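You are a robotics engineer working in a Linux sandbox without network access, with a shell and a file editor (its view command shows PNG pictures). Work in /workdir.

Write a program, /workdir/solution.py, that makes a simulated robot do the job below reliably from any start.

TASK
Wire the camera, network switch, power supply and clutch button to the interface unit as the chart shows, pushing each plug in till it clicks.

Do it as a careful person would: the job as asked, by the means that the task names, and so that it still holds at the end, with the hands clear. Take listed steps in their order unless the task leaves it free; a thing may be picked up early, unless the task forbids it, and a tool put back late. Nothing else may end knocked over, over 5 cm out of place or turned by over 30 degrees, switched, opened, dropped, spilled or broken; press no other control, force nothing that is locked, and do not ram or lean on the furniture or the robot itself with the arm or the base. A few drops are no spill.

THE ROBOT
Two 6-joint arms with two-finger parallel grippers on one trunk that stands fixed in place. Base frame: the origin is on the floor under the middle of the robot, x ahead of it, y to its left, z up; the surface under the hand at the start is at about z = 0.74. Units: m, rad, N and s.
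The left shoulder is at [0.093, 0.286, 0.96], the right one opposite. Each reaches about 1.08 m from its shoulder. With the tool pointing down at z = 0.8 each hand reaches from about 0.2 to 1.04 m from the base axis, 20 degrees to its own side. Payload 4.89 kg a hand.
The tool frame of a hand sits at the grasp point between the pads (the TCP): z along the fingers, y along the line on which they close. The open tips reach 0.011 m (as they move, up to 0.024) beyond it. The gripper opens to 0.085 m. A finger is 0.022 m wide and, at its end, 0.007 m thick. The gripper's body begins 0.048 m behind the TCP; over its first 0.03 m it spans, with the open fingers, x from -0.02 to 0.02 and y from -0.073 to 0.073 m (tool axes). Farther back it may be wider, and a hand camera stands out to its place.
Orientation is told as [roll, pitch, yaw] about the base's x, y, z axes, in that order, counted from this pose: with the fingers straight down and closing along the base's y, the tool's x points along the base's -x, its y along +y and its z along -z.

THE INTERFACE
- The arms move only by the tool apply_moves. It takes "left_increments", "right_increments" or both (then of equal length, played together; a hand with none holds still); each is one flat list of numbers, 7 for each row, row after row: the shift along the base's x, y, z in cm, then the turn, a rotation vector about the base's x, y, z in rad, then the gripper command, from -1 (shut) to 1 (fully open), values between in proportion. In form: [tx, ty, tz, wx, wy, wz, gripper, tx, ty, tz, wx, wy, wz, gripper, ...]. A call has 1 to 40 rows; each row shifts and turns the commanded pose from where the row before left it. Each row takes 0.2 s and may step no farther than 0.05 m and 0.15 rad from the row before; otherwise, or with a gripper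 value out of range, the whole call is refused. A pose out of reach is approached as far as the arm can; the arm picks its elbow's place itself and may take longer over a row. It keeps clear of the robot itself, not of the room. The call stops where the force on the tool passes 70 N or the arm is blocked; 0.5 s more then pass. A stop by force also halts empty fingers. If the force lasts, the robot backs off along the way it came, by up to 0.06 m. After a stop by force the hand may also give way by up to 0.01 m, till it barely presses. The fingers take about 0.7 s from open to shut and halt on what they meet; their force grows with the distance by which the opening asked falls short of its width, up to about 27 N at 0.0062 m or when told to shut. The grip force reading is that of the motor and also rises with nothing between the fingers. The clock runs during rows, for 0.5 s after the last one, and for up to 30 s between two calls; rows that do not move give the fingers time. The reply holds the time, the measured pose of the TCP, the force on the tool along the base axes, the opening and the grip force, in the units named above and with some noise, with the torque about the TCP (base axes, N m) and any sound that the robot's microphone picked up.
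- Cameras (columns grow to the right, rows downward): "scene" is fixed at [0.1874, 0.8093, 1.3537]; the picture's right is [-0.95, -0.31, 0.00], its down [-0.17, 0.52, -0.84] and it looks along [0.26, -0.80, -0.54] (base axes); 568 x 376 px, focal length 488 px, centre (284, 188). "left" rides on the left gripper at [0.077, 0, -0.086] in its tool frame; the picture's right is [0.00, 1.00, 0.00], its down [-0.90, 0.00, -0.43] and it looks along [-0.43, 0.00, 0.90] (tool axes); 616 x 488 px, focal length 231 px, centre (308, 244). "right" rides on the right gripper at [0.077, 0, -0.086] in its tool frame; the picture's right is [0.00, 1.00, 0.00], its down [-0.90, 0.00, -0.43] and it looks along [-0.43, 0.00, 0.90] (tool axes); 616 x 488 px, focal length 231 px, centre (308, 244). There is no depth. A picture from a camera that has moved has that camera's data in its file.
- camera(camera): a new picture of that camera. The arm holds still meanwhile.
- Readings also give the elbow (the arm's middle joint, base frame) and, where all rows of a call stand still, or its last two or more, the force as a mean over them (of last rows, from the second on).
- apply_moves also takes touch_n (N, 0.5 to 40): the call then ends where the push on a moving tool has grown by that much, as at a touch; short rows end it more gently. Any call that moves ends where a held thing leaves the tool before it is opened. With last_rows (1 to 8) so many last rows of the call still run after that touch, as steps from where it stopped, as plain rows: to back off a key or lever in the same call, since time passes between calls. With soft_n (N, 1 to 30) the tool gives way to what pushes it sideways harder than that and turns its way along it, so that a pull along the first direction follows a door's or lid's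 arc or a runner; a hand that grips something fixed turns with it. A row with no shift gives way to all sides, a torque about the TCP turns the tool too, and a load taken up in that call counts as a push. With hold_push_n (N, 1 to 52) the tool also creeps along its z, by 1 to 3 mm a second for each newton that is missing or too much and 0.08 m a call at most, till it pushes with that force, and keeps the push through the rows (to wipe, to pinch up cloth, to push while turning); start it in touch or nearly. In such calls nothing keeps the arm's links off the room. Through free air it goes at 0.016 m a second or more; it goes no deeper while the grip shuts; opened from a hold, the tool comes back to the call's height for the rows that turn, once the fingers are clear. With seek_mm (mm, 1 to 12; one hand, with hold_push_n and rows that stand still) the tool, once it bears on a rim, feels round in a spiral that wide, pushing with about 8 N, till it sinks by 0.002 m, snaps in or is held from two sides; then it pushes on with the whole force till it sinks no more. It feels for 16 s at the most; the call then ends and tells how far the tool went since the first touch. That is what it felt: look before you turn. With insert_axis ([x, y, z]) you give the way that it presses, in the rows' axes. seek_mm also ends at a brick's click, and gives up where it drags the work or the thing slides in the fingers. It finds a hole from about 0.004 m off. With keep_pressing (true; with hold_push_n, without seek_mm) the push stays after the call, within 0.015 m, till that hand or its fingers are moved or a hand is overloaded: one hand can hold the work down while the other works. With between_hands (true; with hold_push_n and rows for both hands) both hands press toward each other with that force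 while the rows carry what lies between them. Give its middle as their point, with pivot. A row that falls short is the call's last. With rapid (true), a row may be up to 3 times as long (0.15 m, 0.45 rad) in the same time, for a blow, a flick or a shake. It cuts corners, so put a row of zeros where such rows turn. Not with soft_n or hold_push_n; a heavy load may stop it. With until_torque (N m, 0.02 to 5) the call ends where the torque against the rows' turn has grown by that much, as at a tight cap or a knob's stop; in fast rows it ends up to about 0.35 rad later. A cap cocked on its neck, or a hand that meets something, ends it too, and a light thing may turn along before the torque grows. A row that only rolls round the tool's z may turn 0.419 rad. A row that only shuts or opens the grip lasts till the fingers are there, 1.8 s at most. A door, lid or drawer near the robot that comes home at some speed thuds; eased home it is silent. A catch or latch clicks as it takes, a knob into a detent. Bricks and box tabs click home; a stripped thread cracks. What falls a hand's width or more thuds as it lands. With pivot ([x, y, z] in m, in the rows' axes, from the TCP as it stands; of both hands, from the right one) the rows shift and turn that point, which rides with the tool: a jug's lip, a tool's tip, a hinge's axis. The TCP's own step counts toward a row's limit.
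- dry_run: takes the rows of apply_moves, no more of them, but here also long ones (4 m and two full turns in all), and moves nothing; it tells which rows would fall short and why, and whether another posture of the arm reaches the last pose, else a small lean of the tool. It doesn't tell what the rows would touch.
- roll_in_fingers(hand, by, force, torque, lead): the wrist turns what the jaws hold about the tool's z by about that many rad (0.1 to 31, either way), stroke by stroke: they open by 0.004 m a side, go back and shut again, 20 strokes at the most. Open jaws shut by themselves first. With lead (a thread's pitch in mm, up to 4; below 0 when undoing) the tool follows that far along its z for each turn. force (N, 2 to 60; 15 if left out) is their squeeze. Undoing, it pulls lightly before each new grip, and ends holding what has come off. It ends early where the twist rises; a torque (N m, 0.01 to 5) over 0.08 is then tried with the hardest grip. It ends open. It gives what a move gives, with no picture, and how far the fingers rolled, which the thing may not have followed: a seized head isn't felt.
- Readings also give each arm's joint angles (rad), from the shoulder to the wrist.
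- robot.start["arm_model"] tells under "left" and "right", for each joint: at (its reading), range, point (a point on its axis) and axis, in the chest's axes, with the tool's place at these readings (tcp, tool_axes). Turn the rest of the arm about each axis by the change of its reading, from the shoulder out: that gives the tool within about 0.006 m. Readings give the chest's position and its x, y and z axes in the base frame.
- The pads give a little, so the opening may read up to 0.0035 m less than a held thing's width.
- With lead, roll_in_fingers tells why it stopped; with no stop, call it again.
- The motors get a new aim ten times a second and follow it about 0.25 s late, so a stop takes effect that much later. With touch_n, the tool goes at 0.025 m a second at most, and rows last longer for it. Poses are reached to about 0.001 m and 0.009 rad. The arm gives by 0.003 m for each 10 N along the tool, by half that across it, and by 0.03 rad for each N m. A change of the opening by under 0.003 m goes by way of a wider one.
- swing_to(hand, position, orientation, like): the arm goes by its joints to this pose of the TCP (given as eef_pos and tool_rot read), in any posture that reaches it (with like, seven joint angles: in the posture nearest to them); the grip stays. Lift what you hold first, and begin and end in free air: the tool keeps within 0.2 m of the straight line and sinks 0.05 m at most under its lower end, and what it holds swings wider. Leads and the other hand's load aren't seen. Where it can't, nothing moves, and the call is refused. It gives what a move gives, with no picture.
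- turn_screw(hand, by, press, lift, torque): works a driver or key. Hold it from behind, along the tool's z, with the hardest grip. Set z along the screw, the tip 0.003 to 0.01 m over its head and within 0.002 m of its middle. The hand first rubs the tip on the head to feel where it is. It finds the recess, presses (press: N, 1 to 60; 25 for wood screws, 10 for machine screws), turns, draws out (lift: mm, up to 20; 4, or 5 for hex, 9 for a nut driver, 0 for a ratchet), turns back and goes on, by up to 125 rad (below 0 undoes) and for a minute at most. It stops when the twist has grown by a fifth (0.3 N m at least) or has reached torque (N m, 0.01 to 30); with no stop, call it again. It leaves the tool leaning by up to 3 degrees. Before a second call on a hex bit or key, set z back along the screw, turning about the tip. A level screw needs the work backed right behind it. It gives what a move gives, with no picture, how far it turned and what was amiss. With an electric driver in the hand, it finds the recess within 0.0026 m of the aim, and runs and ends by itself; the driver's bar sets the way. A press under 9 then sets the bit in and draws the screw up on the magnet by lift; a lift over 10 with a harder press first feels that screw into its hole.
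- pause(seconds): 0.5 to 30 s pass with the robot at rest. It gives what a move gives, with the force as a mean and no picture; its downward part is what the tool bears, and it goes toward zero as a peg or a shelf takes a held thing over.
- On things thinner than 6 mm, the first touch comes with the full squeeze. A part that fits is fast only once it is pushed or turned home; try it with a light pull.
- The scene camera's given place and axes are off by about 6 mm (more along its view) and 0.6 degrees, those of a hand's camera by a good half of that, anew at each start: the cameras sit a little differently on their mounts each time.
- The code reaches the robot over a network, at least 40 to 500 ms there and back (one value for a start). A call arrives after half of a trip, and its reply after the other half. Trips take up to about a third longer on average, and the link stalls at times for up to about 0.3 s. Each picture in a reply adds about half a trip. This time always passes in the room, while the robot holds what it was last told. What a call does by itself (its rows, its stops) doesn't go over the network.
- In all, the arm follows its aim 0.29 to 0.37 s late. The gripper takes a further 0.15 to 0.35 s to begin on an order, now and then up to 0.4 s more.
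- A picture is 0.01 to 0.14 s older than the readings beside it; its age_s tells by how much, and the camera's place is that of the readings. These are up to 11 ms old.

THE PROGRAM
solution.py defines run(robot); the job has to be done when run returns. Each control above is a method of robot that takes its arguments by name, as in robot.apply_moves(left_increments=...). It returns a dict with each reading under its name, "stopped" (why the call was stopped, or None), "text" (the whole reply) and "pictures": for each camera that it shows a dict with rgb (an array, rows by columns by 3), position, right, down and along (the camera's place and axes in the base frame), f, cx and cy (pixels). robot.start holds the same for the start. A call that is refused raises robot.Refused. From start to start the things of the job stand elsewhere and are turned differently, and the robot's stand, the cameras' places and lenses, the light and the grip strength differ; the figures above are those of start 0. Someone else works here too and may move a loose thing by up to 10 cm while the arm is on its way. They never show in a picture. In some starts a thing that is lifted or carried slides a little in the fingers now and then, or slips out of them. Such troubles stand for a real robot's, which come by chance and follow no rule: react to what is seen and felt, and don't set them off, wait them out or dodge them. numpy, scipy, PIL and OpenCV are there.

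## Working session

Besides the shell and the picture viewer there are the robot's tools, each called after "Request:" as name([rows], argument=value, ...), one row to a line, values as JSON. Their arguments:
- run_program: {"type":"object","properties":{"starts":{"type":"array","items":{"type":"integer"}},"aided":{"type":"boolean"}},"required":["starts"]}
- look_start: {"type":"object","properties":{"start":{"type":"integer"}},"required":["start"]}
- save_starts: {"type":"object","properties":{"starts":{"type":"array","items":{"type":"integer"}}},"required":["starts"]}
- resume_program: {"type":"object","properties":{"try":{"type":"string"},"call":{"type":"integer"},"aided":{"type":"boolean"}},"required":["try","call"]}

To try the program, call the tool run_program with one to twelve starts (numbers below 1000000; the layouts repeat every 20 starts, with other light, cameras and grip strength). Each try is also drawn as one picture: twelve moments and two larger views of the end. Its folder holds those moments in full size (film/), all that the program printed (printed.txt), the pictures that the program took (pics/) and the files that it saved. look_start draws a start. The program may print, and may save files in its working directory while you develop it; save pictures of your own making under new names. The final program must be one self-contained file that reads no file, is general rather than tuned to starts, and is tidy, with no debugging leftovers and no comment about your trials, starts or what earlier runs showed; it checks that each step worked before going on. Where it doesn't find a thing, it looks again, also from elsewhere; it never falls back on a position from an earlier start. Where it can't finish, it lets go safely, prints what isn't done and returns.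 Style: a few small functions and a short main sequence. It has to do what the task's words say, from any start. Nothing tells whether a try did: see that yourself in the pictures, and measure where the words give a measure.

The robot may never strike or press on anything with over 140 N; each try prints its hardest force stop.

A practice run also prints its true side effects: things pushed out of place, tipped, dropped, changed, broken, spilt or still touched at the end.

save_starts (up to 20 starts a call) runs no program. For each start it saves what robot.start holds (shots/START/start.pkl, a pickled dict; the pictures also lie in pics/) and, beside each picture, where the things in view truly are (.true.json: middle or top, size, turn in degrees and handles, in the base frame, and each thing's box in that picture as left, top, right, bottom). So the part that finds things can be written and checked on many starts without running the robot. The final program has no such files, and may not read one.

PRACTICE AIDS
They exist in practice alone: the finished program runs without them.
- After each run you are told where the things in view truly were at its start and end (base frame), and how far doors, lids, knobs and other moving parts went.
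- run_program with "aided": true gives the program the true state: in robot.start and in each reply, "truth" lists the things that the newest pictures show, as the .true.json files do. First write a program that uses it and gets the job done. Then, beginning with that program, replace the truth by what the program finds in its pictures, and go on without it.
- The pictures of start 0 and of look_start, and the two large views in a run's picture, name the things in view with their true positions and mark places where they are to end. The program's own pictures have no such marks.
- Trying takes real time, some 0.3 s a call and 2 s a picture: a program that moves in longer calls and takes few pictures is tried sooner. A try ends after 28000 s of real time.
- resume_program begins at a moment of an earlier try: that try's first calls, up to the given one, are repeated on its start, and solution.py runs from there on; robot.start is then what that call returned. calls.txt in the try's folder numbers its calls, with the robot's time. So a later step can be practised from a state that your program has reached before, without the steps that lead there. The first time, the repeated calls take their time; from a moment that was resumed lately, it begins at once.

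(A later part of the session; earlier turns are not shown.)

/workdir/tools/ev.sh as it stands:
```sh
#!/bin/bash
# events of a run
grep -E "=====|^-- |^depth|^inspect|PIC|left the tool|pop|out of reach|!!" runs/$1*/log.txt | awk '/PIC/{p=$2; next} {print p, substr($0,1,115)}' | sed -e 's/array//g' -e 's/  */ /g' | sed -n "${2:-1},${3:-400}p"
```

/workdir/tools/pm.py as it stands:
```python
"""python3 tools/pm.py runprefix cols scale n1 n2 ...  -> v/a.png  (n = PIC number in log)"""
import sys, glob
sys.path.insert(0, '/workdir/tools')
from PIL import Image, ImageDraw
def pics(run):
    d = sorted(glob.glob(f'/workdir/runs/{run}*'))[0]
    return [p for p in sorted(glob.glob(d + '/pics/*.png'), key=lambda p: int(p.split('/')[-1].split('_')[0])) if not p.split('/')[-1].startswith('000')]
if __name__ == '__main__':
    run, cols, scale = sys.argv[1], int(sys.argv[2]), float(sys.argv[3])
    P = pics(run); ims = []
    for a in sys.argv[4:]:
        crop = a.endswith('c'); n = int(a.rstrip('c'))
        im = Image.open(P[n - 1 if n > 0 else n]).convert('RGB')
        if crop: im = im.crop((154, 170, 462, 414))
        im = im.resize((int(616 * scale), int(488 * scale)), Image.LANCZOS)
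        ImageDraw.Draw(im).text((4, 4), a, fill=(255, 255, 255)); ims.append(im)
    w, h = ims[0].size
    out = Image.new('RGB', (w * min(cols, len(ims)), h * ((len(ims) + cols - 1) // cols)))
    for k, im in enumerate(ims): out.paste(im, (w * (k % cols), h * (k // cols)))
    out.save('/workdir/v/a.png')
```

Request:
run_program(starts=[0,1,3,4,6,7,8,11,12,16,17,18], aided=true)

```text
start 0: the program ran to its end; ended at 805 s after 381 calls; force stops 0; side effects: none; picture: runs/017_start0/film.png
truly, at the start (base frame, m): blue lead middle [0.416, -0.094, 0.743]; blue plug middle [0.387, 0.067, 0.747], turned 19.0 degrees; blue plug middle [0.339, 0.05, 0.747], turned 19.0 degrees; yellow lead middle [0.495, -0.057, 0.743]; yellow plug middle [0.499, 0.079, 0.747], turned 9.0 degrees; yellow plug middle [0.449, 0.071, 0.747], turned 9.0 degrees; red lead middle [0.376, 0.281, 0.743]; red plug middle [0.391, 0.148, 0.747], turned 176.0 degrees; red plug middle [0.341, 0.151, 0.747], turned 176.0 degrees; green lead middle [0.5, 0.353, 0.743]; green plug middle [0.539, 0.192, 0.747], turned -175.0 degrees; green plug middle [0.489, 0.187, 0.747], turned -175.0 degrees
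truly, at the end (base frame, m): blue lead middle [0.408, 0.274, 0.754]; blue plug middle [0.549, 0.126, 0.78], turned -90.0 degrees; blue plug middle [0.549, 0.425, 0.78], turned -89.0 degrees; yellow lead middle [0.511, -0.023, 0.75]; yellow plug middle [0.55, 0.176, 0.78], turned -84.0 degrees; yellow plug middle [0.462, -0.195, 0.747], turned 61.0 degrees; red lead middle [0.426, -0.055, 0.763]; red plug middle [0.55, -0.1, 0.781], turned 90.0 degrees; red plug middle [0.55, 0.022, 0.78], turned 90.0 degrees; green lead middle [0.408, -0.073, 0.755]; green plug middle [0.552, 0.074, 0.78], turned -90.0 degrees; green plug middle [0.552, -0.225, 0.78], turned -90.0 degrees; toothed slide middle [0.375, -0.651, 0.76], turned -90.0 degrees; new pinion middle [0.4, -0.55, 0.751], turned -90.0 degrees; thumb nut middle [0.53, -0.54, 0.747], turned -90.0 degrees; thumb nut middle [0.53, -0.48, 0.747], turned -90.0 degrees
Not plugged: {('yellow', 'device')}

start 1: the program ran to its end; ended at 848 s after 415 calls; force stops 0; side effects: none; picture: runs/017_start1/film.png
truly, at the start (base frame, m): blue lead middle [0.33, -0.316, 0.743]; blue plug middle [0.321, -0.153, 0.747], turned 12.0 degrees; blue plug middle [0.272, -0.163, 0.747], turned 12.0 degrees; yellow lead middle [0.453, -0.258, 0.743]; yellow plug middle [0.463, -0.123, 0.747], turned 6.0 degrees; yellow plug middle [0.413, -0.128, 0.747], turned 6.0 degrees; red lead middle [0.257, 0.122, 0.743]; red plug middle [0.316, 0.003, 0.747], turned -164.0 degrees; red plug middle [0.268, -0.011, 0.747], turned -164.0 degrees; green lead middle [0.322, 0.149, 0.743]; green plug middle [0.412, 0.01, 0.747], turned -156.0 degrees; green plug middle [0.366, -0.011, 0.747], turned -156.0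 degrees; wiring chart middle [0.783, -0.171, 0.873], turned -92.0 degrees; gear cover middle [0.58, -0.59, 0.76], turned -90.0 degrees
truly, at the end (base frame, m): blue lead middle [0.358, 0.176, 0.754]; blue plug middle [0.499, 0.026, 0.78], turned -90.0 degrees; blue plug middle [0.499, 0.325, 0.78], turned -90.0 degrees; yellow lead middle [0.439, 0.166, 0.761]; yellow plug middle [0.502, 0.2, 0.78], turned -90.0 degrees; yellow plug middle [0.501, 0.078, 0.781], turned -90.0 degrees; red lead middle [0.372, -0.136, 0.758]; red plug middle [0.5, -0.078, 0.78], turned -90.0 degrees; red plug middle [0.5, -0.2, 0.78], turned -90.0 degrees; green lead middle [0.358, -0.172, 0.757]; green plug middle [0.502, -0.026, 0.78], turned -90.0 degrees; green plug middle [0.502, -0.325, 0.78], turned -91.0 degrees; thumb nut middle [0.48, -0.58, 0.747], turned -90.0 degrees; thumb nut middle [0.48, -0.64, 0.747], turned -90.0 degrees; new pinion middle [0.35, -0.65, 0.751], turned -90.0 degrees; gear cover middle [0.58, -0.59, 0.76], turned -90.0 degrees
Not plugged: set()

start 3: the program ran to its end; ended at 591 s after 305 calls; force stops 0; side effects: none; picture: runs/017_start3/film.png
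truly, at the start (base frame, m): blue lead middle [0.309, -0.261, 0.743]; blue plug middle [0.341, -0.101, 0.747], turned -3.0 degrees; blue plug middle [0.291, -0.099, 0.747], turned -3.0 degrees; yellow lead middle [0.374, -0.14, 0.743]; yellow plug middle [0.389, -0.027, 0.747], turned -26.0 degrees; yellow plug middle [0.344, -0.006, 0.747], turned -26.0 degrees; red lead middle [0.291, 0.229, 0.743]; red plug middle [0.309, 0.097, 0.747], turned 177.0 degrees; red plug middle [0.259, 0.099, 0.747], turned 177.0 degrees; green lead middle [0.391, 0.328, 0.743]; green plug middle [0.447, 0.171, 0.747], turned -169.0 degrees; green plug middle [0.397, 0.162, 0.747], turned -169.0 degrees; light switch rocker middle [0.935, 0.3, 1.123], turned to 7.0 degrees (shut -7.0, open 7.0); wiring chart middle [0.818, 0.023, 0.873], turned -88.0 degrees
truly, at the end (base frame, m): blue lead middle [0.357, 0.222, 0.756]; blue plug middle [0.499, 0.076, 0.78], turned -90.0 degrees; blue plug middle [0.499, 0.374, 0.78], turned -89.0 degrees; yellow lead middle [0.382, 0.161, 0.758]; yellow plug middle [0.501, 0.128, 0.78], turned -91.0 degrees; yellow plug middle [0.501, 0.25, 0.78], turned -90.0 degrees; red lead middle [0.372, -0.085, 0.758]; red plug middle [0.5, -0.028, 0.78], turned -91.0 degrees; red plug middle [0.5, -0.15, 0.78], turned -90.0 degrees; green lead middle [0.357, -0.121, 0.756]; green plug middle [0.502, 0.024, 0.78], turned -90.0 degrees; green plug middle [0.502, -0.275, 0.78], turned -90.0 degrees; thumb nut middle [0.48, -0.59, 0.747], turned -90.0 degrees; new pinion middle [0.35, -0.6, 0.751], turned -90.0 degrees; thumb nut middle [0.48, -0.53, 0.747], turned -90.0 degrees; toothed slide middle [0.325, -0.701, 0.76], turned -90.0 degrees
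truly, parts that move: light switch rocker turns from -7 (shut) to 7 (open) degrees: 7 at the start, 7 to 7 on the way, 7 at the end
Not plugged: set()

start 4: the program ran to its end; ended at 1167 s after 535 calls; force stops 0; side effects: none; picture: runs/017_start4/film.png
truly, at the start (base frame, m): blue lead middle [0.352, -0.326, 0.743]; blue plug middle [0.397, -0.17, 0.747], turned -7.0 degrees; blue plug middle [0.347, -0.163, 0.747], turned -7.0 degrees; yellow lead middle [0.521, -0.317, 0.743]; yellow plug middle [0.495, -0.181, 0.747], turned 36.0 degrees; yellow plug middle [0.454, -0.21, 0.747], turned 36.0 degrees; red lead middle [0.463, 0.225, 0.743]; red plug middle [0.512, 0.101, 0.747], turned -169.0 degrees; red plug middle [0.463, 0.092, 0.747], turned -169.0 degrees; green lead middle [0.414, 0.073, 0.743]; green plug middle [0.509, -0.064, 0.747], turned -154.0 degrees; green plug middle [0.464, -0.086, 0.747], turned -154.0 degrees; wiring chart middle [0.838, -0.219, 0.873], turned -83.0 degrees; gear cover middle [0.63, -0.69, 0.76], turned -90.0 degrees; thumb nut middle [0.53, -0.68, 0.747], turned -90.0 degrees
truly, at the end (base frame, m): blue lead middle [0.421, 0.089, 0.755]; blue plug middle [0.549, -0.073, 0.78], turned -94.0 degrees; blue plug middle [0.55, 0.225, 0.78], turned -90.0 degrees; yellow lead middle [0.416, -0.068, 0.749]; yellow plug middle [0.551, -0.022, 0.78], turned -90.0 degrees; yellow plug middle [0.472, -0.202, 0.747], turned -143.0 degrees; red lead middle [0.455, -0.118, 0.756]; red plug middle [0.464, -0.053, 0.75], turned 170.0 degrees; red plug middle [0.549, -0.298, 0.78], turned -95.0 degrees; green lead middle [0.409, -0.268, 0.755]; green plug middle [0.552, -0.126, 0.78], turned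 -90.0 degrees; green plug middle [0.552, -0.425, 0.78], turned -90.0 degrees; thumb nut middle [0.53, -0.68, 0.747], turned -90.0 degrees; new pinion middle [0.4, -0.75, 0.751], turned -90.0 degrees; thumb nut middle [0.53, -0.74, 0.747], turned -90.0 degrees; gear cover middle [0.63, -0.69, 0.76], turned -90.0 degrees
Not plugged: {('red', 'unit'), ('yellow', 'device')}

start 6: the program ran to its end; ended at 736 s after 360 calls; force stops 0; side effects: none; picture: runs/017_start6/film.png
truly, at the start (base frame, m): blue lead middle [0.284, -0.303, 0.743]; blue plug middle [0.346, -0.151, 0.747], turned -13.0 degrees; yellow lead middle [0.389, -0.251, 0.743]; yellow plug middle [0.467, -0.14, 0.747], turned -24.0 degrees; yellow plug middle [0.421, -0.12, 0.747], turned -24.0 degrees; green lead middle [0.367, 0.134, 0.743]; green plug middle [0.458, -0.006, 0.747], turned -156.0 degrees; green plug middle [0.412, -0.026, 0.747], turned -156.0 degrees; wiring chart middle [0.78, -0.158, 0.873], turned -90.0 degrees; gear cover middle [0.58, -0.69, 0.76], turned -90.0 degrees; thumb nut middle [0.48, -0.68, 0.747], turned -90.0 degrees; light switch rocker middle [0.935, 0.15, 1.123], turned to 7.0 degrees (shut -7.0, open 7.0); thumb nut middle [0.48, -0.74, 0.747], turned -90.0 degrees
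truly, at the end (base frame, m): blue lead middle [0.359, 0.078, 0.754]; blue plug middle [0.499, -0.074, 0.78], turned -90.0 degrees; blue plug middle [0.499, 0.225, 0.78], turned -89.0 degrees; yellow lead middle [0.372, 0.035, 0.76]; yellow plug middle [0.501, -0.022, 0.78], turned -90.0 degrees; yellow plug middle [0.501, 0.099, 0.78], turned -89.0 degrees; red lead middle [0.373, -0.229, 0.762]; red plug middle [0.5, -0.3, 0.78], turned 90.0 degrees; red plug middle [0.5, -0.178, 0.78], turned 90.0 degrees; green lead middle [0.356, -0.272, 0.757]; green plug middle [0.502, -0.126, 0.78], turned -91.0 degrees; green plug middle [0.502, -0.425, 0.78], turned -90.0 degrees; thumb nut middle [0.48, -0.68, 0.747], turned -90.0 degrees; thumb nut middle [0.48, -0.74, 0.747], turned -90.0 degrees; gear cover middle [0.58, -0.69, 0.76], turned -90.0 degrees; new pinion middle [0.35, -0.75, 0.751], turned -90.0 degrees
truly, parts that move: light switch rocker turns from -7 (shut) to 7 (open) degrees: 7 at the start, 7 to 7 on the way, 7 at the end
Not plugged: set()

start 7: the program ran to its end; ended at 582 s after 293 calls; force stops 0; side effects: none; picture: runs/017_start7/film.png
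truly, at the start (base frame, m): blue lead middle [0.381, -0.268, 0.743]; blue plug middle [0.352, -0.107, 0.747], turned 19.0 degrees; blue plug middle [0.305, -0.124, 0.747], turned 19.0 degrees; yellow lead middle [0.331, -0.153, 0.747]; yellow plug middle [0.414, -0.049, 0.747], turned -28.0 degrees; yellow plug middle [0.369, -0.025, 0.747], turned -28.0 degrees; red lead middle [0.261, 0.273, 0.743]; red plug middle [0.314, 0.15, 0.747], turned -167.0 degrees; red plug middle [0.265, 0.139, 0.747], turned -167.0 degrees; green lead middle [0.458, 0.314, 0.743]; green plug middle [0.489, 0.152, 0.747], turned -178.0 degrees; green plug middle [0.439, 0.15, 0.747], turned -178.0 degrees; light switch rocker middle [0.935, 0.3, 1.123], turned to 7.0 degrees (shut -7.0, open 7.0); wiring chart middle [0.764, 0.028, 0.873], turned -88.0 degrees
truly, at the end (base frame, m): blue lead middle [0.358, 0.221, 0.754]; blue plug middle [0.499, 0.076, 0.78], turned -90.0 degrees; blue plug middle [0.499, 0.374, 0.78], turned -89.0 degrees; yellow lead middle [0.389, 0.187, 0.758]; yellow plug middle [0.501, 0.128, 0.78], turned -91.0 degrees; yellow plug middle [0.501, 0.25, 0.781], turned -90.0 degrees; red lead middle [0.372, -0.085, 0.763]; red plug middle [0.5, -0.15, 0.78], turned 90.0 degrees; red plug middle [0.5, -0.028, 0.78], turned 90.0 degrees; green lead middle [0.357, -0.12, 0.757]; green plug middle [0.502, 0.024, 0.78], turned -90.0 degrees; green plug middle [0.502, -0.275, 0.78], turned -90.0 degrees; thumb nut middle [0.48, -0.59, 0.747], turned -90.0 degrees; new pinion middle [0.35, -0.6, 0.751], turned -90.0 degrees; thumb nut middle [0.48, -0.53, 0.747], turned -90.0 degrees; toothed slide middle [0.325, -0.701, 0.76], turned -90.0 degrees
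truly, parts that move: light switch rocker turns from -7 (shut) to 7 (open) degrees: 7 at the start, 7 to 7 on the way, 7 at the end
Not plugged: set()

start 8: the program ran to its end; ended at 838 s after 393 calls; force stops 0; side effects: none; picture: runs/017_start8/film.png
truly, at the start (base frame, m): blue lead middle [0.29, -0.258, 0.743]; blue plug middle [0.348, -0.106, 0.747], turned -12.0 degrees; blue plug middle [0.299, -0.095, 0.747], turned -12.0 degrees; yellow lead middle [0.46, -0.09, 0.743]; yellow plug middle [0.476, 0.044, 0.747], turned 4.0 degrees; yellow plug middle [0.426, 0.041, 0.747], turned 4.0 degrees; red lead middle [0.268, 0.226, 0.743]; red plug middle [0.34, 0.113, 0.747], turned -158.0 degrees; red plug middle [0.293, 0.094, 0.747], turned -158.0 degrees; green lead middle [0.399, 0.344, 0.743]; green plug middle [0.484, 0.202, 0.747], turned -158.0 degrees; green plug middle [0.437, 0.183, 0.747], turned -158.0 degrees; wiring chart middle [0.783, -0.088, 0.873], turned -96.0 degrees
truly, at the end (base frame, m): blue lead middle [0.357, 0.224, 0.757]; blue plug middle [0.499, 0.076, 0.78], turned -90.0 degrees; blue plug middle [0.499, 0.374, 0.78], turned -89.0 degrees; yellow lead middle [0.377, 0.175, 0.758]; yellow plug middle [0.501, 0.128, 0.78], turned -91.0 degrees; yellow plug middle [0.501, 0.25, 0.78], turned -90.0 degrees; red lead middle [0.373, -0.098, 0.764]; red plug middle [0.5, -0.15, 0.78], turned 90.0 degrees; red plug middle [0.5, -0.028, 0.78], turned 89.0 degrees; green lead middle [0.357, -0.122, 0.755]; green plug middle [0.502, 0.024, 0.78], turned -90.0 degrees; green plug middle [0.502, -0.275, 0.78], turned -90.0 degrees; thumb nut middle [0.48, -0.59, 0.747], turned -90.0 degrees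; new pinion middle [0.35, -0.6, 0.751], turned -90.0 degrees; thumb nut middle [0.48, -0.53, 0.747], turned -90.0 degrees; toothed slide middle [0.325, -0.701, 0.76], turned -90.0 degrees
Not plugged: set()

start 11: the program ran to its end; ended at 1104 s after 522 calls; force stops 0; side effects: none; picture: runs/017_start11/film.png
truly, at the start (base frame, m): blue lead middle [0.527, -0.259, 0.744]; blue plug middle [0.482, -0.101, 0.747], turned 17.0 degrees; blue plug middle [0.44, -0.123, 0.747], turned 26.0 degrees; yellow lead middle [0.544, -0.219, 0.743]; yellow plug middle [0.611, -0.104, 0.747], turned -13.0 degrees; yellow plug middle [0.565, -0.083, 0.747], turned -19.0 degrees; red lead middle [0.424, 0.147, 0.743]; red plug middle [0.483, 0.027, 0.747], turned -165.0 degrees; red plug middle [0.435, 0.014, 0.747], turned -165.0 degrees; green lead middle [0.563, 0.166, 0.743]; green plug middle [0.609, 0.007, 0.747], turned -173.0 degrees; green plug middle [0.559, 0.001, 0.747], turned -173.0 degrees; wiring chart middle [0.961, -0.133, 0.873], turned -90.0 degrees
truly, at the end (base frame, m): blue lead middle [0.509, 0.173, 0.754]; blue plug middle [0.649, 0.026, 0.78], turned -90.0 degrees; blue plug middle [0.649, 0.325, 0.78], turned -90.0 degrees; yellow lead middle [0.528, 0.109, 0.761]; yellow plug middle [0.651, 0.078, 0.78], turned -90.0 degrees; yellow plug middle [0.651, 0.2, 0.78], turned -89.0 degrees; red lead middle [0.522, -0.133, 0.757]; red plug middle [0.65, -0.078, 0.78], turned -90.0 degrees; red plug middle [0.65, -0.2, 0.78], turned -91.0 degrees; green lead middle [0.476, 0.086, 0.751]; green plug middle [0.559, -0.008, 0.751], turned -174.0 degrees; green plug middle [0.47, -0.124, 0.747], turned -169.0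 degrees; new pinion middle [0.5, -0.65, 0.751], turned -90.0 degrees; toothed slide middle [0.475, -0.751, 0.76], turned -90.0 degrees; thumb nut middle [0.63, -0.58, 0.747], turned -90.0 degrees; thumb nut middle [0.63, -0.64, 0.747], turned -90.0 degrees
Not plugged: {('green', 'device'), ('green', 'unit')}

start 12: the program ran to its end; ended at 800 s after 393 calls; force stops 0; side effects: none; picture: runs/017_start12/film.png
truly, at the start (base frame, m): blue lead middle [0.435, -0.139, 0.743]; blue plug middle [0.382, 0.016, 0.747], turned 28.0 degrees; blue plug middle [0.338, -0.008, 0.747], turned 28.0 degrees; yellow lead middle [0.529, -0.2, 0.75]; yellow plug middle [0.506, -0.064, 0.747], turned 31.0 degrees; yellow plug middle [0.463, -0.09, 0.747], turned 31.0 degrees; red lead middle [0.414, 0.329, 0.743]; red plug middle [0.463, 0.205, 0.747], turned -169.0 degrees; red plug middle [0.414, 0.196, 0.747], turned -169.0 degrees; green lead middle [0.484, 0.212, 0.743]; green plug middle [0.512, 0.045, 0.747], turned 168.0 degrees; green plug middle [0.463, 0.055, 0.747], turned 168.0 degrees; wiring chart middle [0.82, -0.091, 0.873], turned -89.0 degrees
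truly, at the end (base frame, m): blue lead middle [0.411, 0.231, 0.754]; blue plug middle [0.549, 0.076, 0.78], turned -90.0 degrees; blue plug middle [0.548, 0.375, 0.78], turned -89.0 degrees; yellow lead middle [0.24, -0.287, 0.685]; yellow plug middle [0.338, -0.267, 0.75], turned 23.0 degrees; yellow plug middle [0.334, -0.29, 0.749], turned 169.0 degrees; red lead middle [0.422, -0.083, 0.757]; red plug middle [0.55, -0.028, 0.78], turned -90.0 degrees; red plug middle [0.55, -0.15, 0.78], turned -90.0 degrees; green lead middle [0.407, -0.13, 0.756]; green plug middle [0.552, 0.024, 0.78], turned -90.0 degrees; green plug middle [0.552, -0.275, 0.78], turned -90.0 degrees; new pinion middle [0.4, -0.6, 0.751], turned -90.0 degrees; toothed slide middle [0.375, -0.701, 0.76], turned -90.0 degrees; thumb nut middle [0.53, -0.59, 0.747], turned -90.0 degrees; thumb nut middle [0.53, -0.53, 0.747], turned -90.0 degrees
Not plugged: {('yellow', 'device'), ('yellow', 'unit')}

start 16: the program ran to its end; ended at 851 s after 431 calls; force stops 0; side effects: none; picture: runs/017_start16/film.png
truly, at the start (base frame, m): blue lead middle [0.276, -0.297, 0.743]; blue plug middle [0.298, -0.135, 0.747], turned 1.0 degrees; blue plug middle [0.248, -0.136, 0.747], turned 1.0 degrees; yellow lead middle [0.417, -0.242, 0.743]; yellow plug middle [0.407, -0.106, 0.747], turned 19.0 degrees; yellow plug middle [0.36, -0.122, 0.747], turned 19.0 degrees; red lead middle [0.239, 0.113, 0.743]; red plug middle [0.255, -0.02, 0.747], turned 176.0 degrees; red plug middle [0.205, -0.016, 0.747], turned 176.0 degrees; green lead middle [0.381, 0.181, 0.743]; green plug middle [0.397, 0.012, 0.747], turned 161.0 degrees; green plug middle [0.349, 0.028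, 0.747], turned 161.0 degrees; wiring chart middle [0.741, -0.102, 0.873], turned -86.0 degrees
truly, at the end (base frame, m): blue lead middle [0.308, 0.12, 0.754]; blue plug middle [0.449, -0.024, 0.78], turned -90.0 degrees; blue plug middle [0.449, 0.275, 0.78], turned -90.0 degrees; yellow lead middle [0.323, 0.095, 0.758]; yellow plug middle [0.451, 0.028, 0.78], turned -90.0 degrees; yellow plug middle [0.451, 0.15, 0.78], turned -89.0 degrees; red lead middle [0.323, -0.191, 0.762]; red plug middle [0.449, -0.25, 0.781], turned 89.0 degrees; red plug middle [0.449, -0.128, 0.78], turned 89.0 degrees; green lead middle [0.358, -0.24, 0.772]; green plug middle [0.452, -0.375, 0.78], turned -90.0 degrees; green plug middle [0.452, -0.076, 0.78], turned -90.0 degrees; thumb nut middle [0.43, -0.63, 0.747], turned -90.0 degrees; gear cover middle [0.53, -0.64, 0.76], turned -90.0 degrees; thumb nut middle [0.43, -0.69, 0.747], turned -90.0 degrees; new pinion middle [0.3, -0.7, 0.751], turned -90.0 degrees
Not plugged: set()

start 17: the program ran to its end; ended at 762 s after 354 calls; force stops 0; side effects: none; picture: runs/017_start17/film.png
truly, at the start (base frame, m): blue lead middle [0.44, -0.143, 0.743]; blue plug middle [0.431, 0.02, 0.747], turned 13.0 degrees; blue plug middle [0.382, 0.01, 0.747], turned 14.0 degrees; yellow lead middle [0.518, -0.18, 0.743]; yellow plug middle [0.544, -0.043, 0.747], turned -3.0 degrees; yellow plug middle [0.498, -0.052, 0.747], turned 1.0 degrees; red lead middle [0.354, 0.209, 0.742]; red plug middle [0.413, 0.089, 0.747], turned -164.0 degrees; red plug middle [0.365, 0.076, 0.747], turned -164.0 degrees; green lead middle [0.509, 0.231, 0.743]; green plug middle [0.561, 0.074, 0.747],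 turned -170.0 degrees; green plug middle [0.511, 0.065, 0.747], turned -170.0 degrees; wiring chart middle [0.879, 0.033, 0.873], turned -93.0 degrees
truly, at the end (base frame, m): blue lead middle [0.458, 0.224, 0.754]; blue plug middle [0.599, 0.076, 0.78], turned -91.0 degrees; blue plug middle [0.6, 0.375, 0.78], turned -90.0 degrees; yellow lead middle [0.573, -0.078, 0.751]; yellow plug middle [0.6, 0.126, 0.78], turned -84.0 degrees; yellow plug middle [0.527, -0.256, 0.747], turned 68.0 degrees; red lead middle [0.472, -0.085, 0.759]; red plug middle [0.6, -0.028, 0.78], turned -90.0 degrees; red plug middle [0.6, -0.15, 0.78], turned -90.0 degrees; green lead middle [0.458, -0.116, 0.755]; green plug middle [0.602, 0.024, 0.78], turned -91.0 degrees; green plug middle [0.602, -0.275, 0.78], turned -90.0 degrees; new pinion middle [0.45, -0.6, 0.751], turned -90.0 degrees; toothed slide middle [0.425, -0.701, 0.76], turned -90.0 degrees; thumb nut middle [0.58, -0.59, 0.747], turned -90.0 degrees; thumb nut middle [0.58, -0.53, 0.747], turned -90.0 degrees
Not plugged: {('yellow', 'device')}

start 18: the program ran to its end; ended at 1035 s after 442 calls; force stops 0; side effects: none; picture: runs/017_start18/film.png
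truly, at the start (base frame, m): blue lead middle [0.395, -0.224, 0.743]; blue plug middle [0.379, -0.062, 0.747], turned 14.0 degrees; blue plug middle [0.331, -0.074, 0.747], turned 15.0 degrees; yellow lead middle [0.43, -0.325, 0.744]; yellow plug middle [0.515, -0.216, 0.747], turned -27.0 degrees; yellow plug middle [0.459, -0.194, 0.747], turned -27.0 degrees; red lead middle [0.393, 0.184, 0.743]; red plug middle [0.376, 0.052, 0.747], turned 164.0 degrees; red plug middle [0.328, 0.066, 0.747], turned 161.0 degrees; green lead middle [0.466, 0.167, 0.743]; green plug middle [0.47, 0.002, 0.747], turned 178.0 degrees; green plug middle [0.42, 0.007, 0.747], turned 174.0 degrees; light switch rocker middle [0.985, 0.25, 1.123], turned to 7.0 degrees (shut -7.0, open 7.0); wiring chart middle [0.825, -0.062, 0.873], turned -96.0 degrees
truly, at the end (base frame, m): blue lead middle [0.408, 0.169, 0.754]; blue plug middle [0.549, 0.026, 0.78], turned -90.0 degrees; blue plug middle [0.549, 0.325, 0.78], turned -89.0 degrees; yellow lead middle [0.422, 0.143, 0.758]; yellow plug middle [0.551, 0.078, 0.78], turned -90.0 degrees; yellow plug middle [0.551, 0.2, 0.78], turned -90.0 degrees; red lead middle [0.422, -0.131, 0.758]; red plug middle [0.55, -0.078, 0.78], turned -90.0 degrees; red plug middle [0.549, -0.199, 0.781], turned -92.0 degrees; green lead middle [0.407, -0.172, 0.757]; green plug middle [0.552, -0.026, 0.78], turned -90.0 degrees; green plug middle [0.552, -0.325, 0.78], turned -89.0 degrees; new pinion middle [0.4, -0.65, 0.751], turned -90.0 degrees; thumb nut middle [0.53, -0.58, 0.747], turned -90.0 degrees; thumb nut middle [0.53, -0.64, 0.747], turned -90.0 degrees; toothed slide middle [0.375, -0.751, 0.76], turned -90.0 degrees
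truly, parts that move: light switch rocker turns from -7 (shut) to 7 (open) degrees: 7 at the start, 7 to 7 on the way, 7 at the end
Not plugged: set()
```

```bash
cd /workdir && for s in 0 17 12; do echo "##### $s"; tools/ev.sh 017_start$s/ | awk '/found (blue|red)/{exit} {print}'; done
```

```text
##### 0
##### 17
##### 12grep: runs/017_start0/*/log.txt: No such file or directory
grep: runs/017_start17/*/log.txt: No such file or directory
grep: runs/017_start12/*/log.txt: No such file or directory
```

```bash
cd /workdir && sed -i 's#runs/$1\*/log.txt#runs/$1/log.txt#' tools/ev.sh && sed -i "s#sorted(glob.glob(f'/workdir/runs/{run}\*'))\[0\]#f'/workdir/runs/{run}'#" tools/pm.py && for s in 0 17 12; do echo "##### $s"; tools/ev.sh 017_start$s | awk '/found (blue|red)/{exit} {print}'; done
```

```text
##### 0
PIC20 ===== found yellow 2 of 2
PIC21 ===== ('yellow', 'unit') BLOCKED
PIC21 -- drag left [0.504 0.0469 0.743 ] [-1.4175 0. 0.3 ] 2 0 
PIC21 -- moved True
PIC23 ===== found yellow 2 of 2
PIC24 ===== ('yellow', 'unit') BLOCKED
PIC24 -- drag left [0.4878 0.0363 0.743 ] [-1.2714 0.35 0. ] 2 0 
PIC24 -- moved True
PIC26 ===== found yellow 2 of 2
PIC27 ===== ('yellow', 'unit') BLOCKED
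PIC27 -- drag right [ 0.4931 -0.097 0.743 ] [-1.3796 0.35 0. ] 2 0 
PIC27 -- moved True
PIC29 ===== found yellow 2 of 2
PIC30 ===== ('yellow', 'unit') ('right', ([1.5066, 0.1 , 0. ]))
PIC32 depth [ 0.0151 0.0005 -0.0028] {'snap'}
PIC33 ===== found yellow 1 of 1
PIC34 ===== ('yellow', 'device') BLOCKED
PIC34 -- drag right [ 0.4334 -0.0385 0.743 ] [-0.7225 0. 0. ] 2 0 
PIC34 -- moved True
PIC36 ===== found yellow 1 of 1
PIC37 ===== ('yellow', 'device') BLOCKED
PIC37 -- drag right [ 0.4515 -0.1236 0.743 ] [-0.636 0. 0. ] 2 0 
PIC37 -- moved False
PIC39 -- traced from socket 1 (([0.5417, 0.1784, 0.743 ]), np.float64(0.0))
PIC39 -- no way 0
PIC40 ===== found yellow 1 of 1
PIC41 ===== ('yellow', 'device') BLOCKED
PIC41 -- no way 0
PIC42 -- traced from socket 1 (([0.5418, 0.178 , 0.743 ]), np.float64(0.0))
PIC42 -- no way 0
##### 17
PIC20 ===== found yellow 2 of 2
PIC21 ===== ('yellow', 'unit') ('left', ([1.5259, 0.1 , 0. ]))
PIC23 depth [ 0.0162 0.0006 -0.0036] {'snap'}
PIC24 ===== found yellow 1 of 1
PIC25 ===== ('yellow', 'device') BLOCKED
PIC25 -- drag right [ 0.4679 -0.0481 0.743 ] [-1.0212 0. 0. ] 2 0 
PIC25 -- moved True
PIC27 ===== found yellow 1 of 1
PIC28 ===== ('yellow', 'device') BLOCKED
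PIC28 -- drag right [ 0.4675 -0.0828 0.743 ] [-1.2396 0. 0. ] 2 0 
PIC28 -- moved True
PIC30 ===== found yellow 1 of 1
PIC31 ===== ('yellow', 'device') BLOCKED
PIC31 -- drag right [ 0.5407 -0.2273 0.743 ] [0.0091 0. 0. ] 2 0 
PIC31 -- moved False
PIC33 -- traced from socket 1 (([0.5907, 0.1275, 0.743 ]), np.float64(0.0))
PIC33 -- no way 0
PIC34 ===== found yellow 1 of 1
PIC35 ===== ('yellow', 'device') BLOCKED
PIC35 -- no way 0
PIC36 -- traced from socket 1 (([0.5911, 0.1274, 0.743 ]), np.float64(0.0))
PIC36 -- no way 0
PIC37 ===== found yellow 1 of 1
PIC38 ===== ('yellow', 'device') BLOCKED
PIC38 -- no way 0
PIC39 -- traced from socket 1 (([0.5907, 0.1277, 0.743 ]), np.float64(0.0))
PIC39 -- no way 0
PIC40 ===== found yellow 1 of 1
PIC41 ===== ('yellow', 'device') BLOCKED
PIC41 -- no way 0
PIC42 -- traced from socket 1 (([0.5908, 0.1276, 0.743 ]), np.float64(0.0))
PIC42 -- no way 0
##### 12
PIC20 ===== found yellow 2 of 2
PIC21 ===== ('yellow', 'unit') BLOCKED
PIC21 -- drag right [ 0.5229 -0.0925 0.743 ] [-1.0297 0. 0.3 ] 2 0 
PIC21 -- moved True
PIC23 ===== found yellow 2 of 2
PIC24 ===== ('yellow', 'unit') BLOCKED
PIC24 -- drag right [ 0.4803 -0.3111 0.743 ] [1.1094 0. 0. ] 2 0 
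PIC24 -- moved True
PIC26 ===== found yellow 2 of 2
PIC27 ===== ('yellow', 'unit') BLOCKED
PIC27 -- drag right [ 0.4093 -0.289 0.743 ] [0.6998 0. 0. ] 2 0 
PIC27 -- moved True
PIC29 ===== found yellow 2 of 2
PIC30 ===== ('yellow', 'unit') BLOCKED
PIC30 -- drag right [ 0.4027 -0.2778 0.743 ] [0.7226 0. 0. ] 2 0 
PIC30 -- moved True
PIC35 ===== found yellow 1 of 2
PIC36 ===== ('yellow', 'unit') BLOCKED
PIC36 -- drag right [ 0.3462 -0.2954 0.743 ] [-2.3877 0.35 0. ] 2 0 
PIC36 -- moved True
PIC39 ===== found yellow 2 of 2
PIC40 ===== ('yellow', 'unit') BLOCKED
PIC40 -- drag right [ 0.3226 -0.327 0.743 ] [ 0.6823 -0.35 0. ] 2 0 
PIC40 -- moved True
PIC43 ===== found yellow 2 of 2
PIC44 ===== ('yellow', 'unit') BLOCKED
PIC44 -- no way 0
PIC45 ===== ('yellow', 'device') BLOCKED
PIC45 -- no way 0
PIC47 -- traced 7 33.25 [ 0.3211 -0.2742 0.743 ]
PIC47 -- no way 0
PIC49 -- traced 1 33.25 [ 0.3457 -0.2958 0.743 ]
PIC49 -- no way 0
```

```bash
cd /workdir && python3 tools/pm.py 017_start0 4 0.62 21 24 27 30 34 37 39 41 && cp v/a.png v/b.png && python3 tools/pm.py 017_start17 4 0.62 21 25 28 31 && cp v/a.png v/c.png && python3 tools/pm.py 017_start12 4 0.62 21 24 27 30 && cat > tools/stack.py <<'E'
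import sys
from PIL import Image
ims=[Image.open(f'/workdir/v/{n}.png') for n in sys.argv[1]]
o=Image.new('RGB',(max(i.width for i in ims),sum(i.height for i in ims))); y=0
for i in ims: o.paste(i,(0,y)); y+=i.height
o.save('/workdir/v/a.png')
E
python3 tools/stack.py bca
```

```text
(no output)
```

View /workdir/v/a.png

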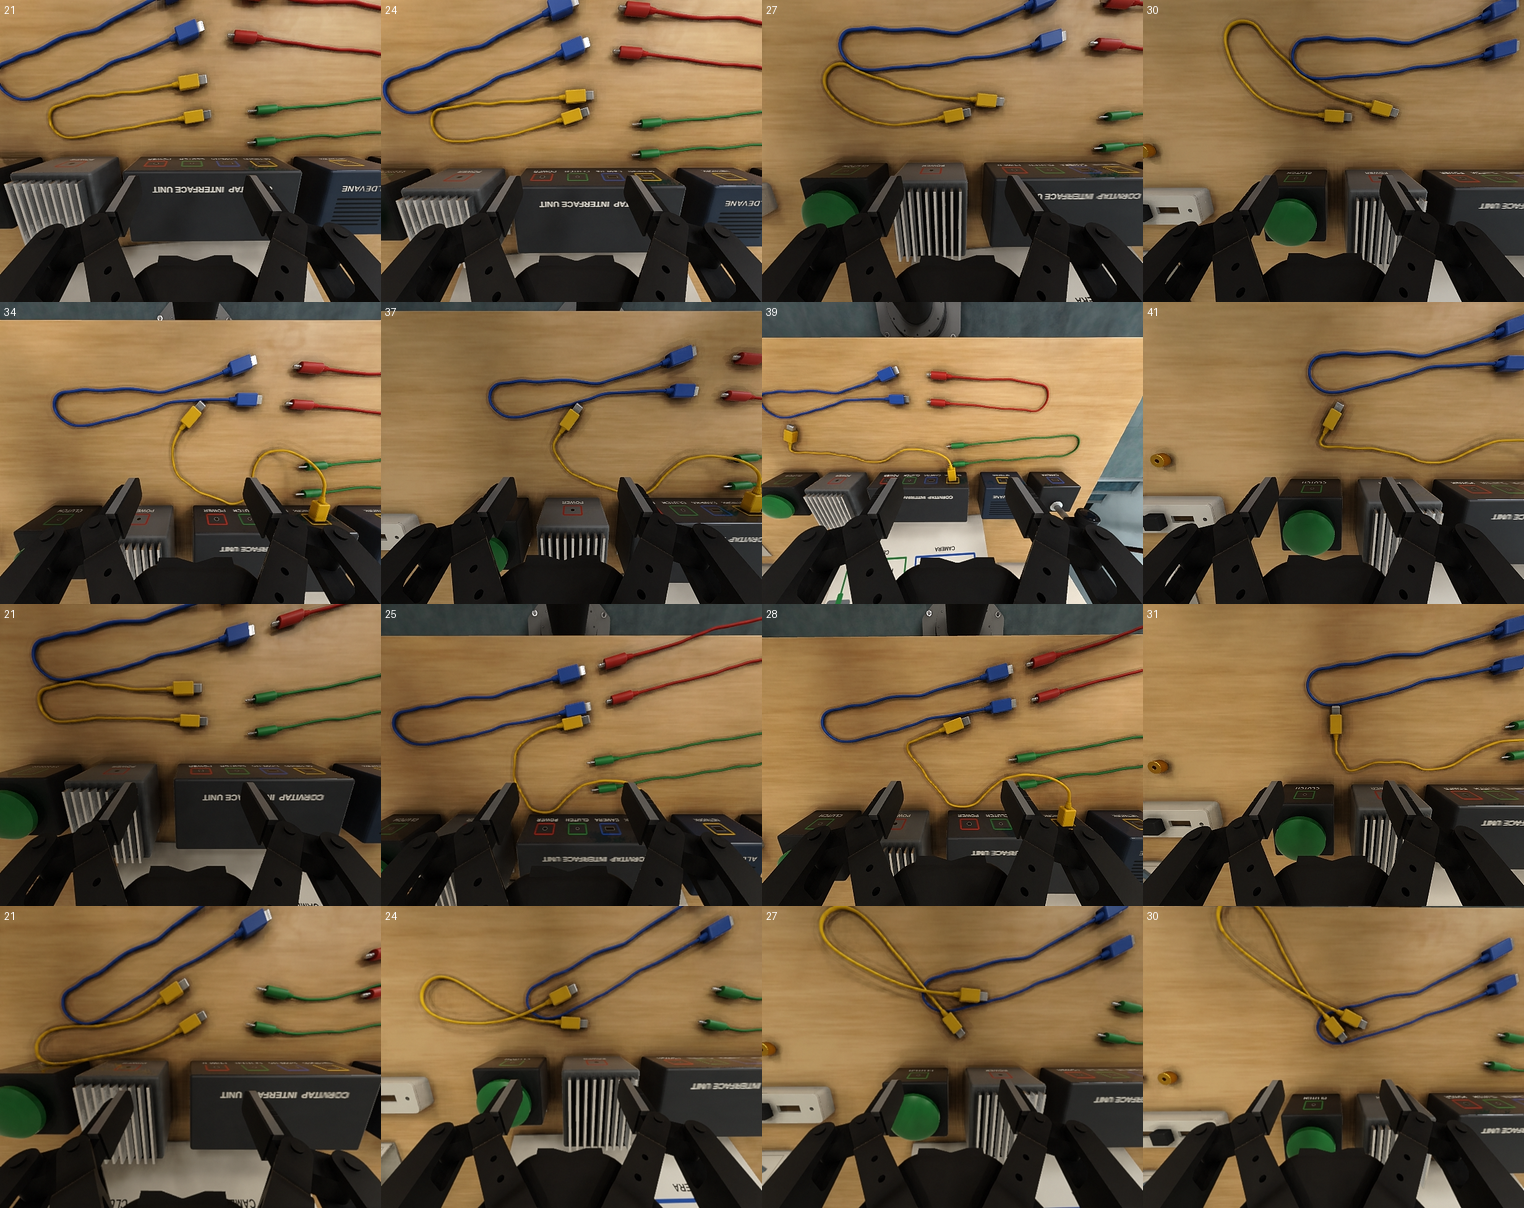

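```bash
cd /workdir && tools/ev.sh 017_start4 | grep -v "found\|inspect" | cut -c1-100; echo; tools/ev.sh 017_start11 | grep -v "found\|inspect" | awk '/red.*device/{f=1} f' | cut -c1-100
```

```text
PIC39 ===== ('yellow', 'unit') BLOCKED
PIC39 -- drag right [ 0.5139 -0.207 0.743 ] [-0.9426 0.35 0. ] 2 0 
PIC39 -- moved True
PIC42 ===== ('yellow', 'unit') ('right', ([2.2447, 0.1 , 0. ]))
PIC44 depth [ 0.0118 -0.0003 -0.0002] {'snap'}
PIC46 ===== ('yellow', 'device') ('right', ([0.6127, 0.1 , 0. ]))
PIC49 ===== ('yellow', 'device') BLOCKED
PIC49 -- drag right [ 0.4504 -0.1581 0.743 ] [0.6469 0. 0. ] 2 0 
PIC49 -- moved True
PIC52 ===== ('yellow', 'device') ('right', ([-0.2071, 0.1 , 0. ]))
PIC55 ===== ('yellow', 'device') BLOCKED
PIC55 -- drag right [ 0.4502 -0.2446 0.743 ] [-0.2146 0. 0. ] 2 0 
PIC55 -- moved True
PIC58 ===== ('yellow', 'device') ('right', ([-0.7526, 0.1 , 0. ]))
PIC61 ===== ('blue', 'unit') ('right', ([1.4383, 0.1 , 0. ]))
PIC63 depth [ 0.0096 -0. 0.0002] {'snap'}
PIC65 ===== ('blue', 'device') ('right', ([1.0943, 0.3 , 0. ]))
PIC67 depth [ 0.0099 -0.0001 -0. ] {'snap'}
PIC70 -- traced 55 33.75 [0.4725 0.2707 0.743 ]
PIC70 -- drag left [0.4575 0.3216 0.743 ] [-0.2835 0. 0. ] 1 4 0.0015000000000000013
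PIC70 -- moved True
PIC73 ===== ('red', 'unit') BLOCKED
PIC73 -- drag right [ 0.4344 -0.0876 0.743 ] [-1.5292 0. 0. ] 2 0 
PIC73 -- moved True
PIC76 ===== ('red', 'unit') BLOCKED
PIC76 -- drag left [0.4173 0.0652 0.743 ] [1.5336 0. 0. ] 2 0 
PIC76 -- moved False
PIC78 ===== ('red', 'device') ('right', ([-1.3557, 0.1 , 0. ]))
PIC80 depth [0.0099 0.0003 0.0011] {'snap'}
PIC82 ===== ('red', 'unit') BLOCKED
PIC82 -- no way 0
PIC83 -- traced from socket 59 (([ 0.3268, -0.0855, 0.743 ]), np.float64(-1.7999999999999998))
PIC83 -- drag right [ 0.324 -0.1093 0.743 ] [-1.5 0. 0. ] 3 0 54
PIC83 -- moved False
PIC86 ===== ('red', 'unit') BLOCKED
PIC86 -- no way 0
PIC87 -- traced from socket 59 (([ 0.4117, -0.044 , 0.743 ]), np.float64(-2.600000000000001))
PIC87 -- drag right [ 0.3719 -0.1131 0.743 ] [1.5416 0. 0. ] 3 0 44
PIC87 -- moved True
PIC90 ===== ('red', 'unit') BLOCKED
PIC90 -- drag right [ 0.4419 -0.1367 0.743 ] [-0.6477 0. 0. ] 2 0 
PIC90 -- moved False
PIC92 -- traced from socket 50 (([ 0.4204, -0.1546, 0.743 ]), np.float64(-1.9))
PIC92 -- drag right [ 0.3839 -0.1793 0.743 ] [0.4916 0. 0. ] 3 0 41
PIC92 -- moved True
PIC95 ===== ('red', 'unit') BLOCKED
PIC95 -- drag right [ 0.4701 -0.1557 0.743 ] [0.6161 0. 0. ] 2 0 
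PIC95 -- moved False
PIC97 -- traced from socket 1 (([ 0.5408, -0.3 , 0.743 ]), np.float64(0.0))
PIC97 -- no way 0
PIC100 -- traced 65 43.5 [0.4 0.1449 0.743 ]
PIC100 -- drag left [0.3592 0.1899 0.743 ] [0.2106 0. 0. ] 1 4 0.015000000000000013
PIC100 -- moved True
PIC103 ===== ('green', 'unit') BLOCKED
PIC103 -- drag right [ 0.4287 -0.0765 0.743 ] [-1.462 0. 0. ] 2 0 
PIC103 -- moved True
PIC106 ===== ('green', 'unit') BLOCKED
PIC106 -- drag left [0.4433 0.084 0.743 ] [-1.2492 0. 0. ] 2 0 
PIC106 -- moved True
PIC109 ===== ('green', 'unit') ('left', ([-1.3762, 0.3 , 0. ]))
PIC111 depth [ 0.0134 -0. 0.0001] {'snap'}
PIC113 ===== ('green', 'device') ('right', ([-1.0193, 0.1 , 0. ]))
PIC115 depth [0.0143 0.0002 0.0008] {'snap'}

PIC61 ===== ('red', 'device') ('right', ([-1.2357, 0.1 , 0. ]))
PIC63 depth [ 0.0101 0.0007 -0.0001] {'snap'}
PIC65 ===== ('red', 'unit') BLOCKED
PIC65 -- drag right [ 0.5151 -0. 0.743 ] [0.8104 0. 0. ] 2 0 
PIC65 -- moved True
PIC68 ===== ('red', 'unit') BLOCKED
PIC68 -- drag right [0.4678 0.018 0.743 ] [1.2902 0. 0. ] 2 0 
PIC68 -- moved True
PIC71 ===== ('red', 'unit') ('right', ([1.4321, 0.1 , 0. ]))
PIC73 depth [ 0.0105 -0.0003 -0.0003] {'snap'}
PIC76 -- traced 65 43.5 [0.571 0.2383 0.743 ]
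PIC76 -- drag left [0.579 0.2499 0.743 ] [-1.4967 0. 0. ] 1 4 0.04500000000000001
PIC76 -- moved True
PIC79 ===== ('green', 'unit') ('left', ([-1.5977, 0.1 , 0. ]))
PIC83 ===== ('green', 'unit') ('left', ([-1.5827, 0.1 , 0. ]))
PIC87 ===== ('green', 'unit') ('left', ([-1.5834, 0.1 , 0. ]))
PIC91 ===== ('green', 'unit') ('left', ([-1.5761, 0.1 , 0. ]))
PIC95 ===== ('green', 'unit') ('left', ([-1.55, 0.1 , 0. ]))
PIC99 ===== ('green', 'unit') ('left', ([-1.5488, 0.1 , 0. ]))
```

```bash
cd /workdir && L=runs/017_start4/log.txt; grep -E "sightings|^\{|^ \[" $L | cut -c1-200; awk '/PIC46 /{f=1} /PIC48 /{f=0} f' $L | grep -v STATE | cut -c1-170; echo; L=runs/017_start11/log.txt; awk '/PIC79 /{f=1} /PIC82 /{f=0} f' $L | grep -v STATE | cut -c1-170 | head -16; python3 tools/pm.py 017_start4 4 0.62 46 47c 52 59c 73 82 86 103 && cp v/a.png v/b.png && python3 tools/pm.py 017_start11 4 0.62 78 79 80c 81c; python3 tools/stack.py ba
```

```text
sightings 50 [0.9745 2.1396 2.2197] [12, 13, 13, 12]
sightings 72 [0.8261 2.7669 2.7857] [12, 13, 14, 13, 8, 1, 8, 3]
sightings 72 [0.8266 2.7672 2.7914] [12, 13, 14, 13, 8, 1, 8, 3]
sightings 72 [0.8267 2.7672 2.7909] [12, 13, 14, 13, 8, 1, 8, 3]
{'left': array([ 0.0006,  0.0024, -0.0018,  0.0011, -0.0098,  0.0032]), 'right': array([-0.0002,  0.0024, -0.0012, -0.0014,  0.0044,  0.0008])} [[ 0.5652  0.5652  0.5653  0.5655  0.5655  0.5573  0.565
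 [-0.1778 -0.1259 -0.0739 -0.0218  0.1001  0.2226 -0.3    -0.425 ]
 [ 0.78    0.78    0.78    0.7799  0.7799  0.78    0.78    0.7799]]
sightings 138 [0.7633 2.7795 3.842 ] [23, 25, 28, 25, 17, 3, 11, 6]
sightings 139 [0.7472 2.6683 2.8134] [23, 25, 28, 24, 17, 5, 11, 6]
sightings 139 [0.7469 2.6679 2.8156] [23, 25, 28, 24, 17, 5, 11, 6]
sightings 139 [0.7471 2.6679 2.8155] [23, 25, 28, 24, 17, 5, 11, 6]
{'left': array([ 0.0004,  0.0026, -0.0017,  0.0017, -0.0087,  0.0033]), 'right': array([-0.0001,  0.0026, -0.0013, -0.0007,  0.0041,  0.0006])} [[ 0.5652  0.5653  0.5653  0.5653  0.5654  0.5656  0.565
 [-0.1777 -0.1258 -0.0738 -0.0218  0.1003  0.2252 -0.2999 -0.4249]
 [ 0.78    0.78    0.78    0.78    0.78    0.78    0.78    0.7801]]
#131 PIC46 right
  ?above yellow at [ 0.4773 -0.1408  0.747 ] yaw 35 pitch -0.0 m 0.83 ERR [ 0.4 -0.1 -2. ] yaw -92 true tilt 88 z [0.739, 0.759]
===== ('yellow', 'device') ('right', array([0.6127, 0.1   , 0.    ]))
#133 t270/389 r n9 [0.4726, -0.1435, 0.8993] [-0.005, -0.108, 0.616] F [0.0, -0.4, -0.5] op 0.0288 
#134 t272/390 r n5 [0.4719, -0.1437, 0.8134] [-0.005, -0.106, 0.614] F [0.36, 0.27, -0.19] op 0.0282 
#135 PIC47 right
  ?close yellow at [ 0.4791 -0.1392  0.7469] yaw 35 pitch -0.0 m 0.78 ERR [ 2.7  0.3 -2.1] yaw -92 true tilt 88 z [0.739, 0.759]
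#136 t274/393 r n2 [0.4739, -0.142, 0.7865] [0.003, -0.108, 0.606] F [-0.2, 0.4, 0.0] op 0.0282 
#137 t276/395 r n6 [0.4742, -0.1433, 0.7652] [0.003, -0.108, 0.606] F [0.1, -0.4, -0.4] op 0.0282 {'touch_n': 4}
#138 t277/397 r n2 [0.4742, -0.1433, 0.7653] [0.003, -0.108, 0.606] F [-0.04, -0.08, 0.08] op 0.014 
#139 t279/399 r n2 [0.4742, -0.1433, 0.7653] [0.003, -0.108, 0.604] F [0.07, -0.11, -0.2] op 0.0293 
#140 t281/401 r n4 [0.4711, -0.1457, 0.8156] [0.003, -0.108, 0.604] F [0.7, 0.0, 0.7] op 0.0293 
#141 t282/402 r n3 [0.4606, -0.1458, 0.9009] [0.003, -0.11, 0.604] F [-0.3, -0.7, -0.4] op 0.0293 
#142 t284/404 r n9 [0.4462, -0.0987, 0.9596] [-0.003, -0.007, 0.002] F [0.04, 0.09, 0.15] op 0.085 

#373 PIC79 left
  ?above green at [ 0.5494 -0.0061  0.747 ] yaw -92 pitch -0.0 m 0.92 ERR [ 0.1  0.4 -3. ] yaw 1 true tilt 73 z [0.735, 0.765]
===== ('green', 'unit') ('left', array([-1.5977,  0.1   ,  0.    ]))
#375 t827/1334 l n18 [0.5501, 0.0024, 0.8965] [0.0, -0.1, -1.6] F [0.1, 0.0, 0.2] op 0.0248 
#376 t828/1335 l n5 [0.5514, 0.0036, 0.8103] [0.0, -0.1, -1.599] F [0.07, -0.22, -0.01] op 0.0248 
#377 PIC80 left
  ?close green at [ 0.5498 -0.0072  0.747 ] yaw -92 pitch -0.2 m 0.89 ERR [ 1.1  0.9 -3. ] yaw 1 true tilt 73 z [0.735, 0.765]
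#378 t830/1337 l n2 [0.551, 0.001, 0.7837] [0.002, -0.106, -1.607] F [-0.2, -0.1, 0.7] op 0.0248 
#379 t831/1338 l n1 [0.5505, 0.0008, 0.7861] [0.002, -0.106, -1.607] F [-0.5, 0.3, 0.3] op 0.0248 
#380 t832/1339 l n1 [0.5507, 0.0, 0.7869] [0.002, -0.106, -1.607] F [-0.2, -0.6, 0.1] op 0.0248 
#381 t834/1340 l n6 [0.5499, -0.0005, 0.765] [0.002, -0.106, -1.607] F [0.0, -0.1, 0.4] op 0.0248 {'touch_n': 4} stopped in row 6 (left hand): the force on the tool chang
#382 t835/1342 l n2 [0.5498, -0.0005, 0.7654] [0.002, -0.106, -1.607] F [-0.58, -0.14, 0.85] op 0.0136 
#383 t837/1344 l n4 [0.5494, -0.0003, 0.7952] [0.002, -0.106, -1.607] F [0.4, -0.1, 0.3] op 0.0136 
#384 t841/1352 l n17 [0.5715, -0.0267, 0.8393] [0.002, -0.099, 0.005] F [0.0, -0.6, -0.6] op 0.0136 
#385 t842/1355 l n2 [0.5913, -0.0252, 0.8083] [0.002, -0.099, 0.004] F [0.1, -0.5, -0.9] op 0.0136 
#386 PIC81 left
```

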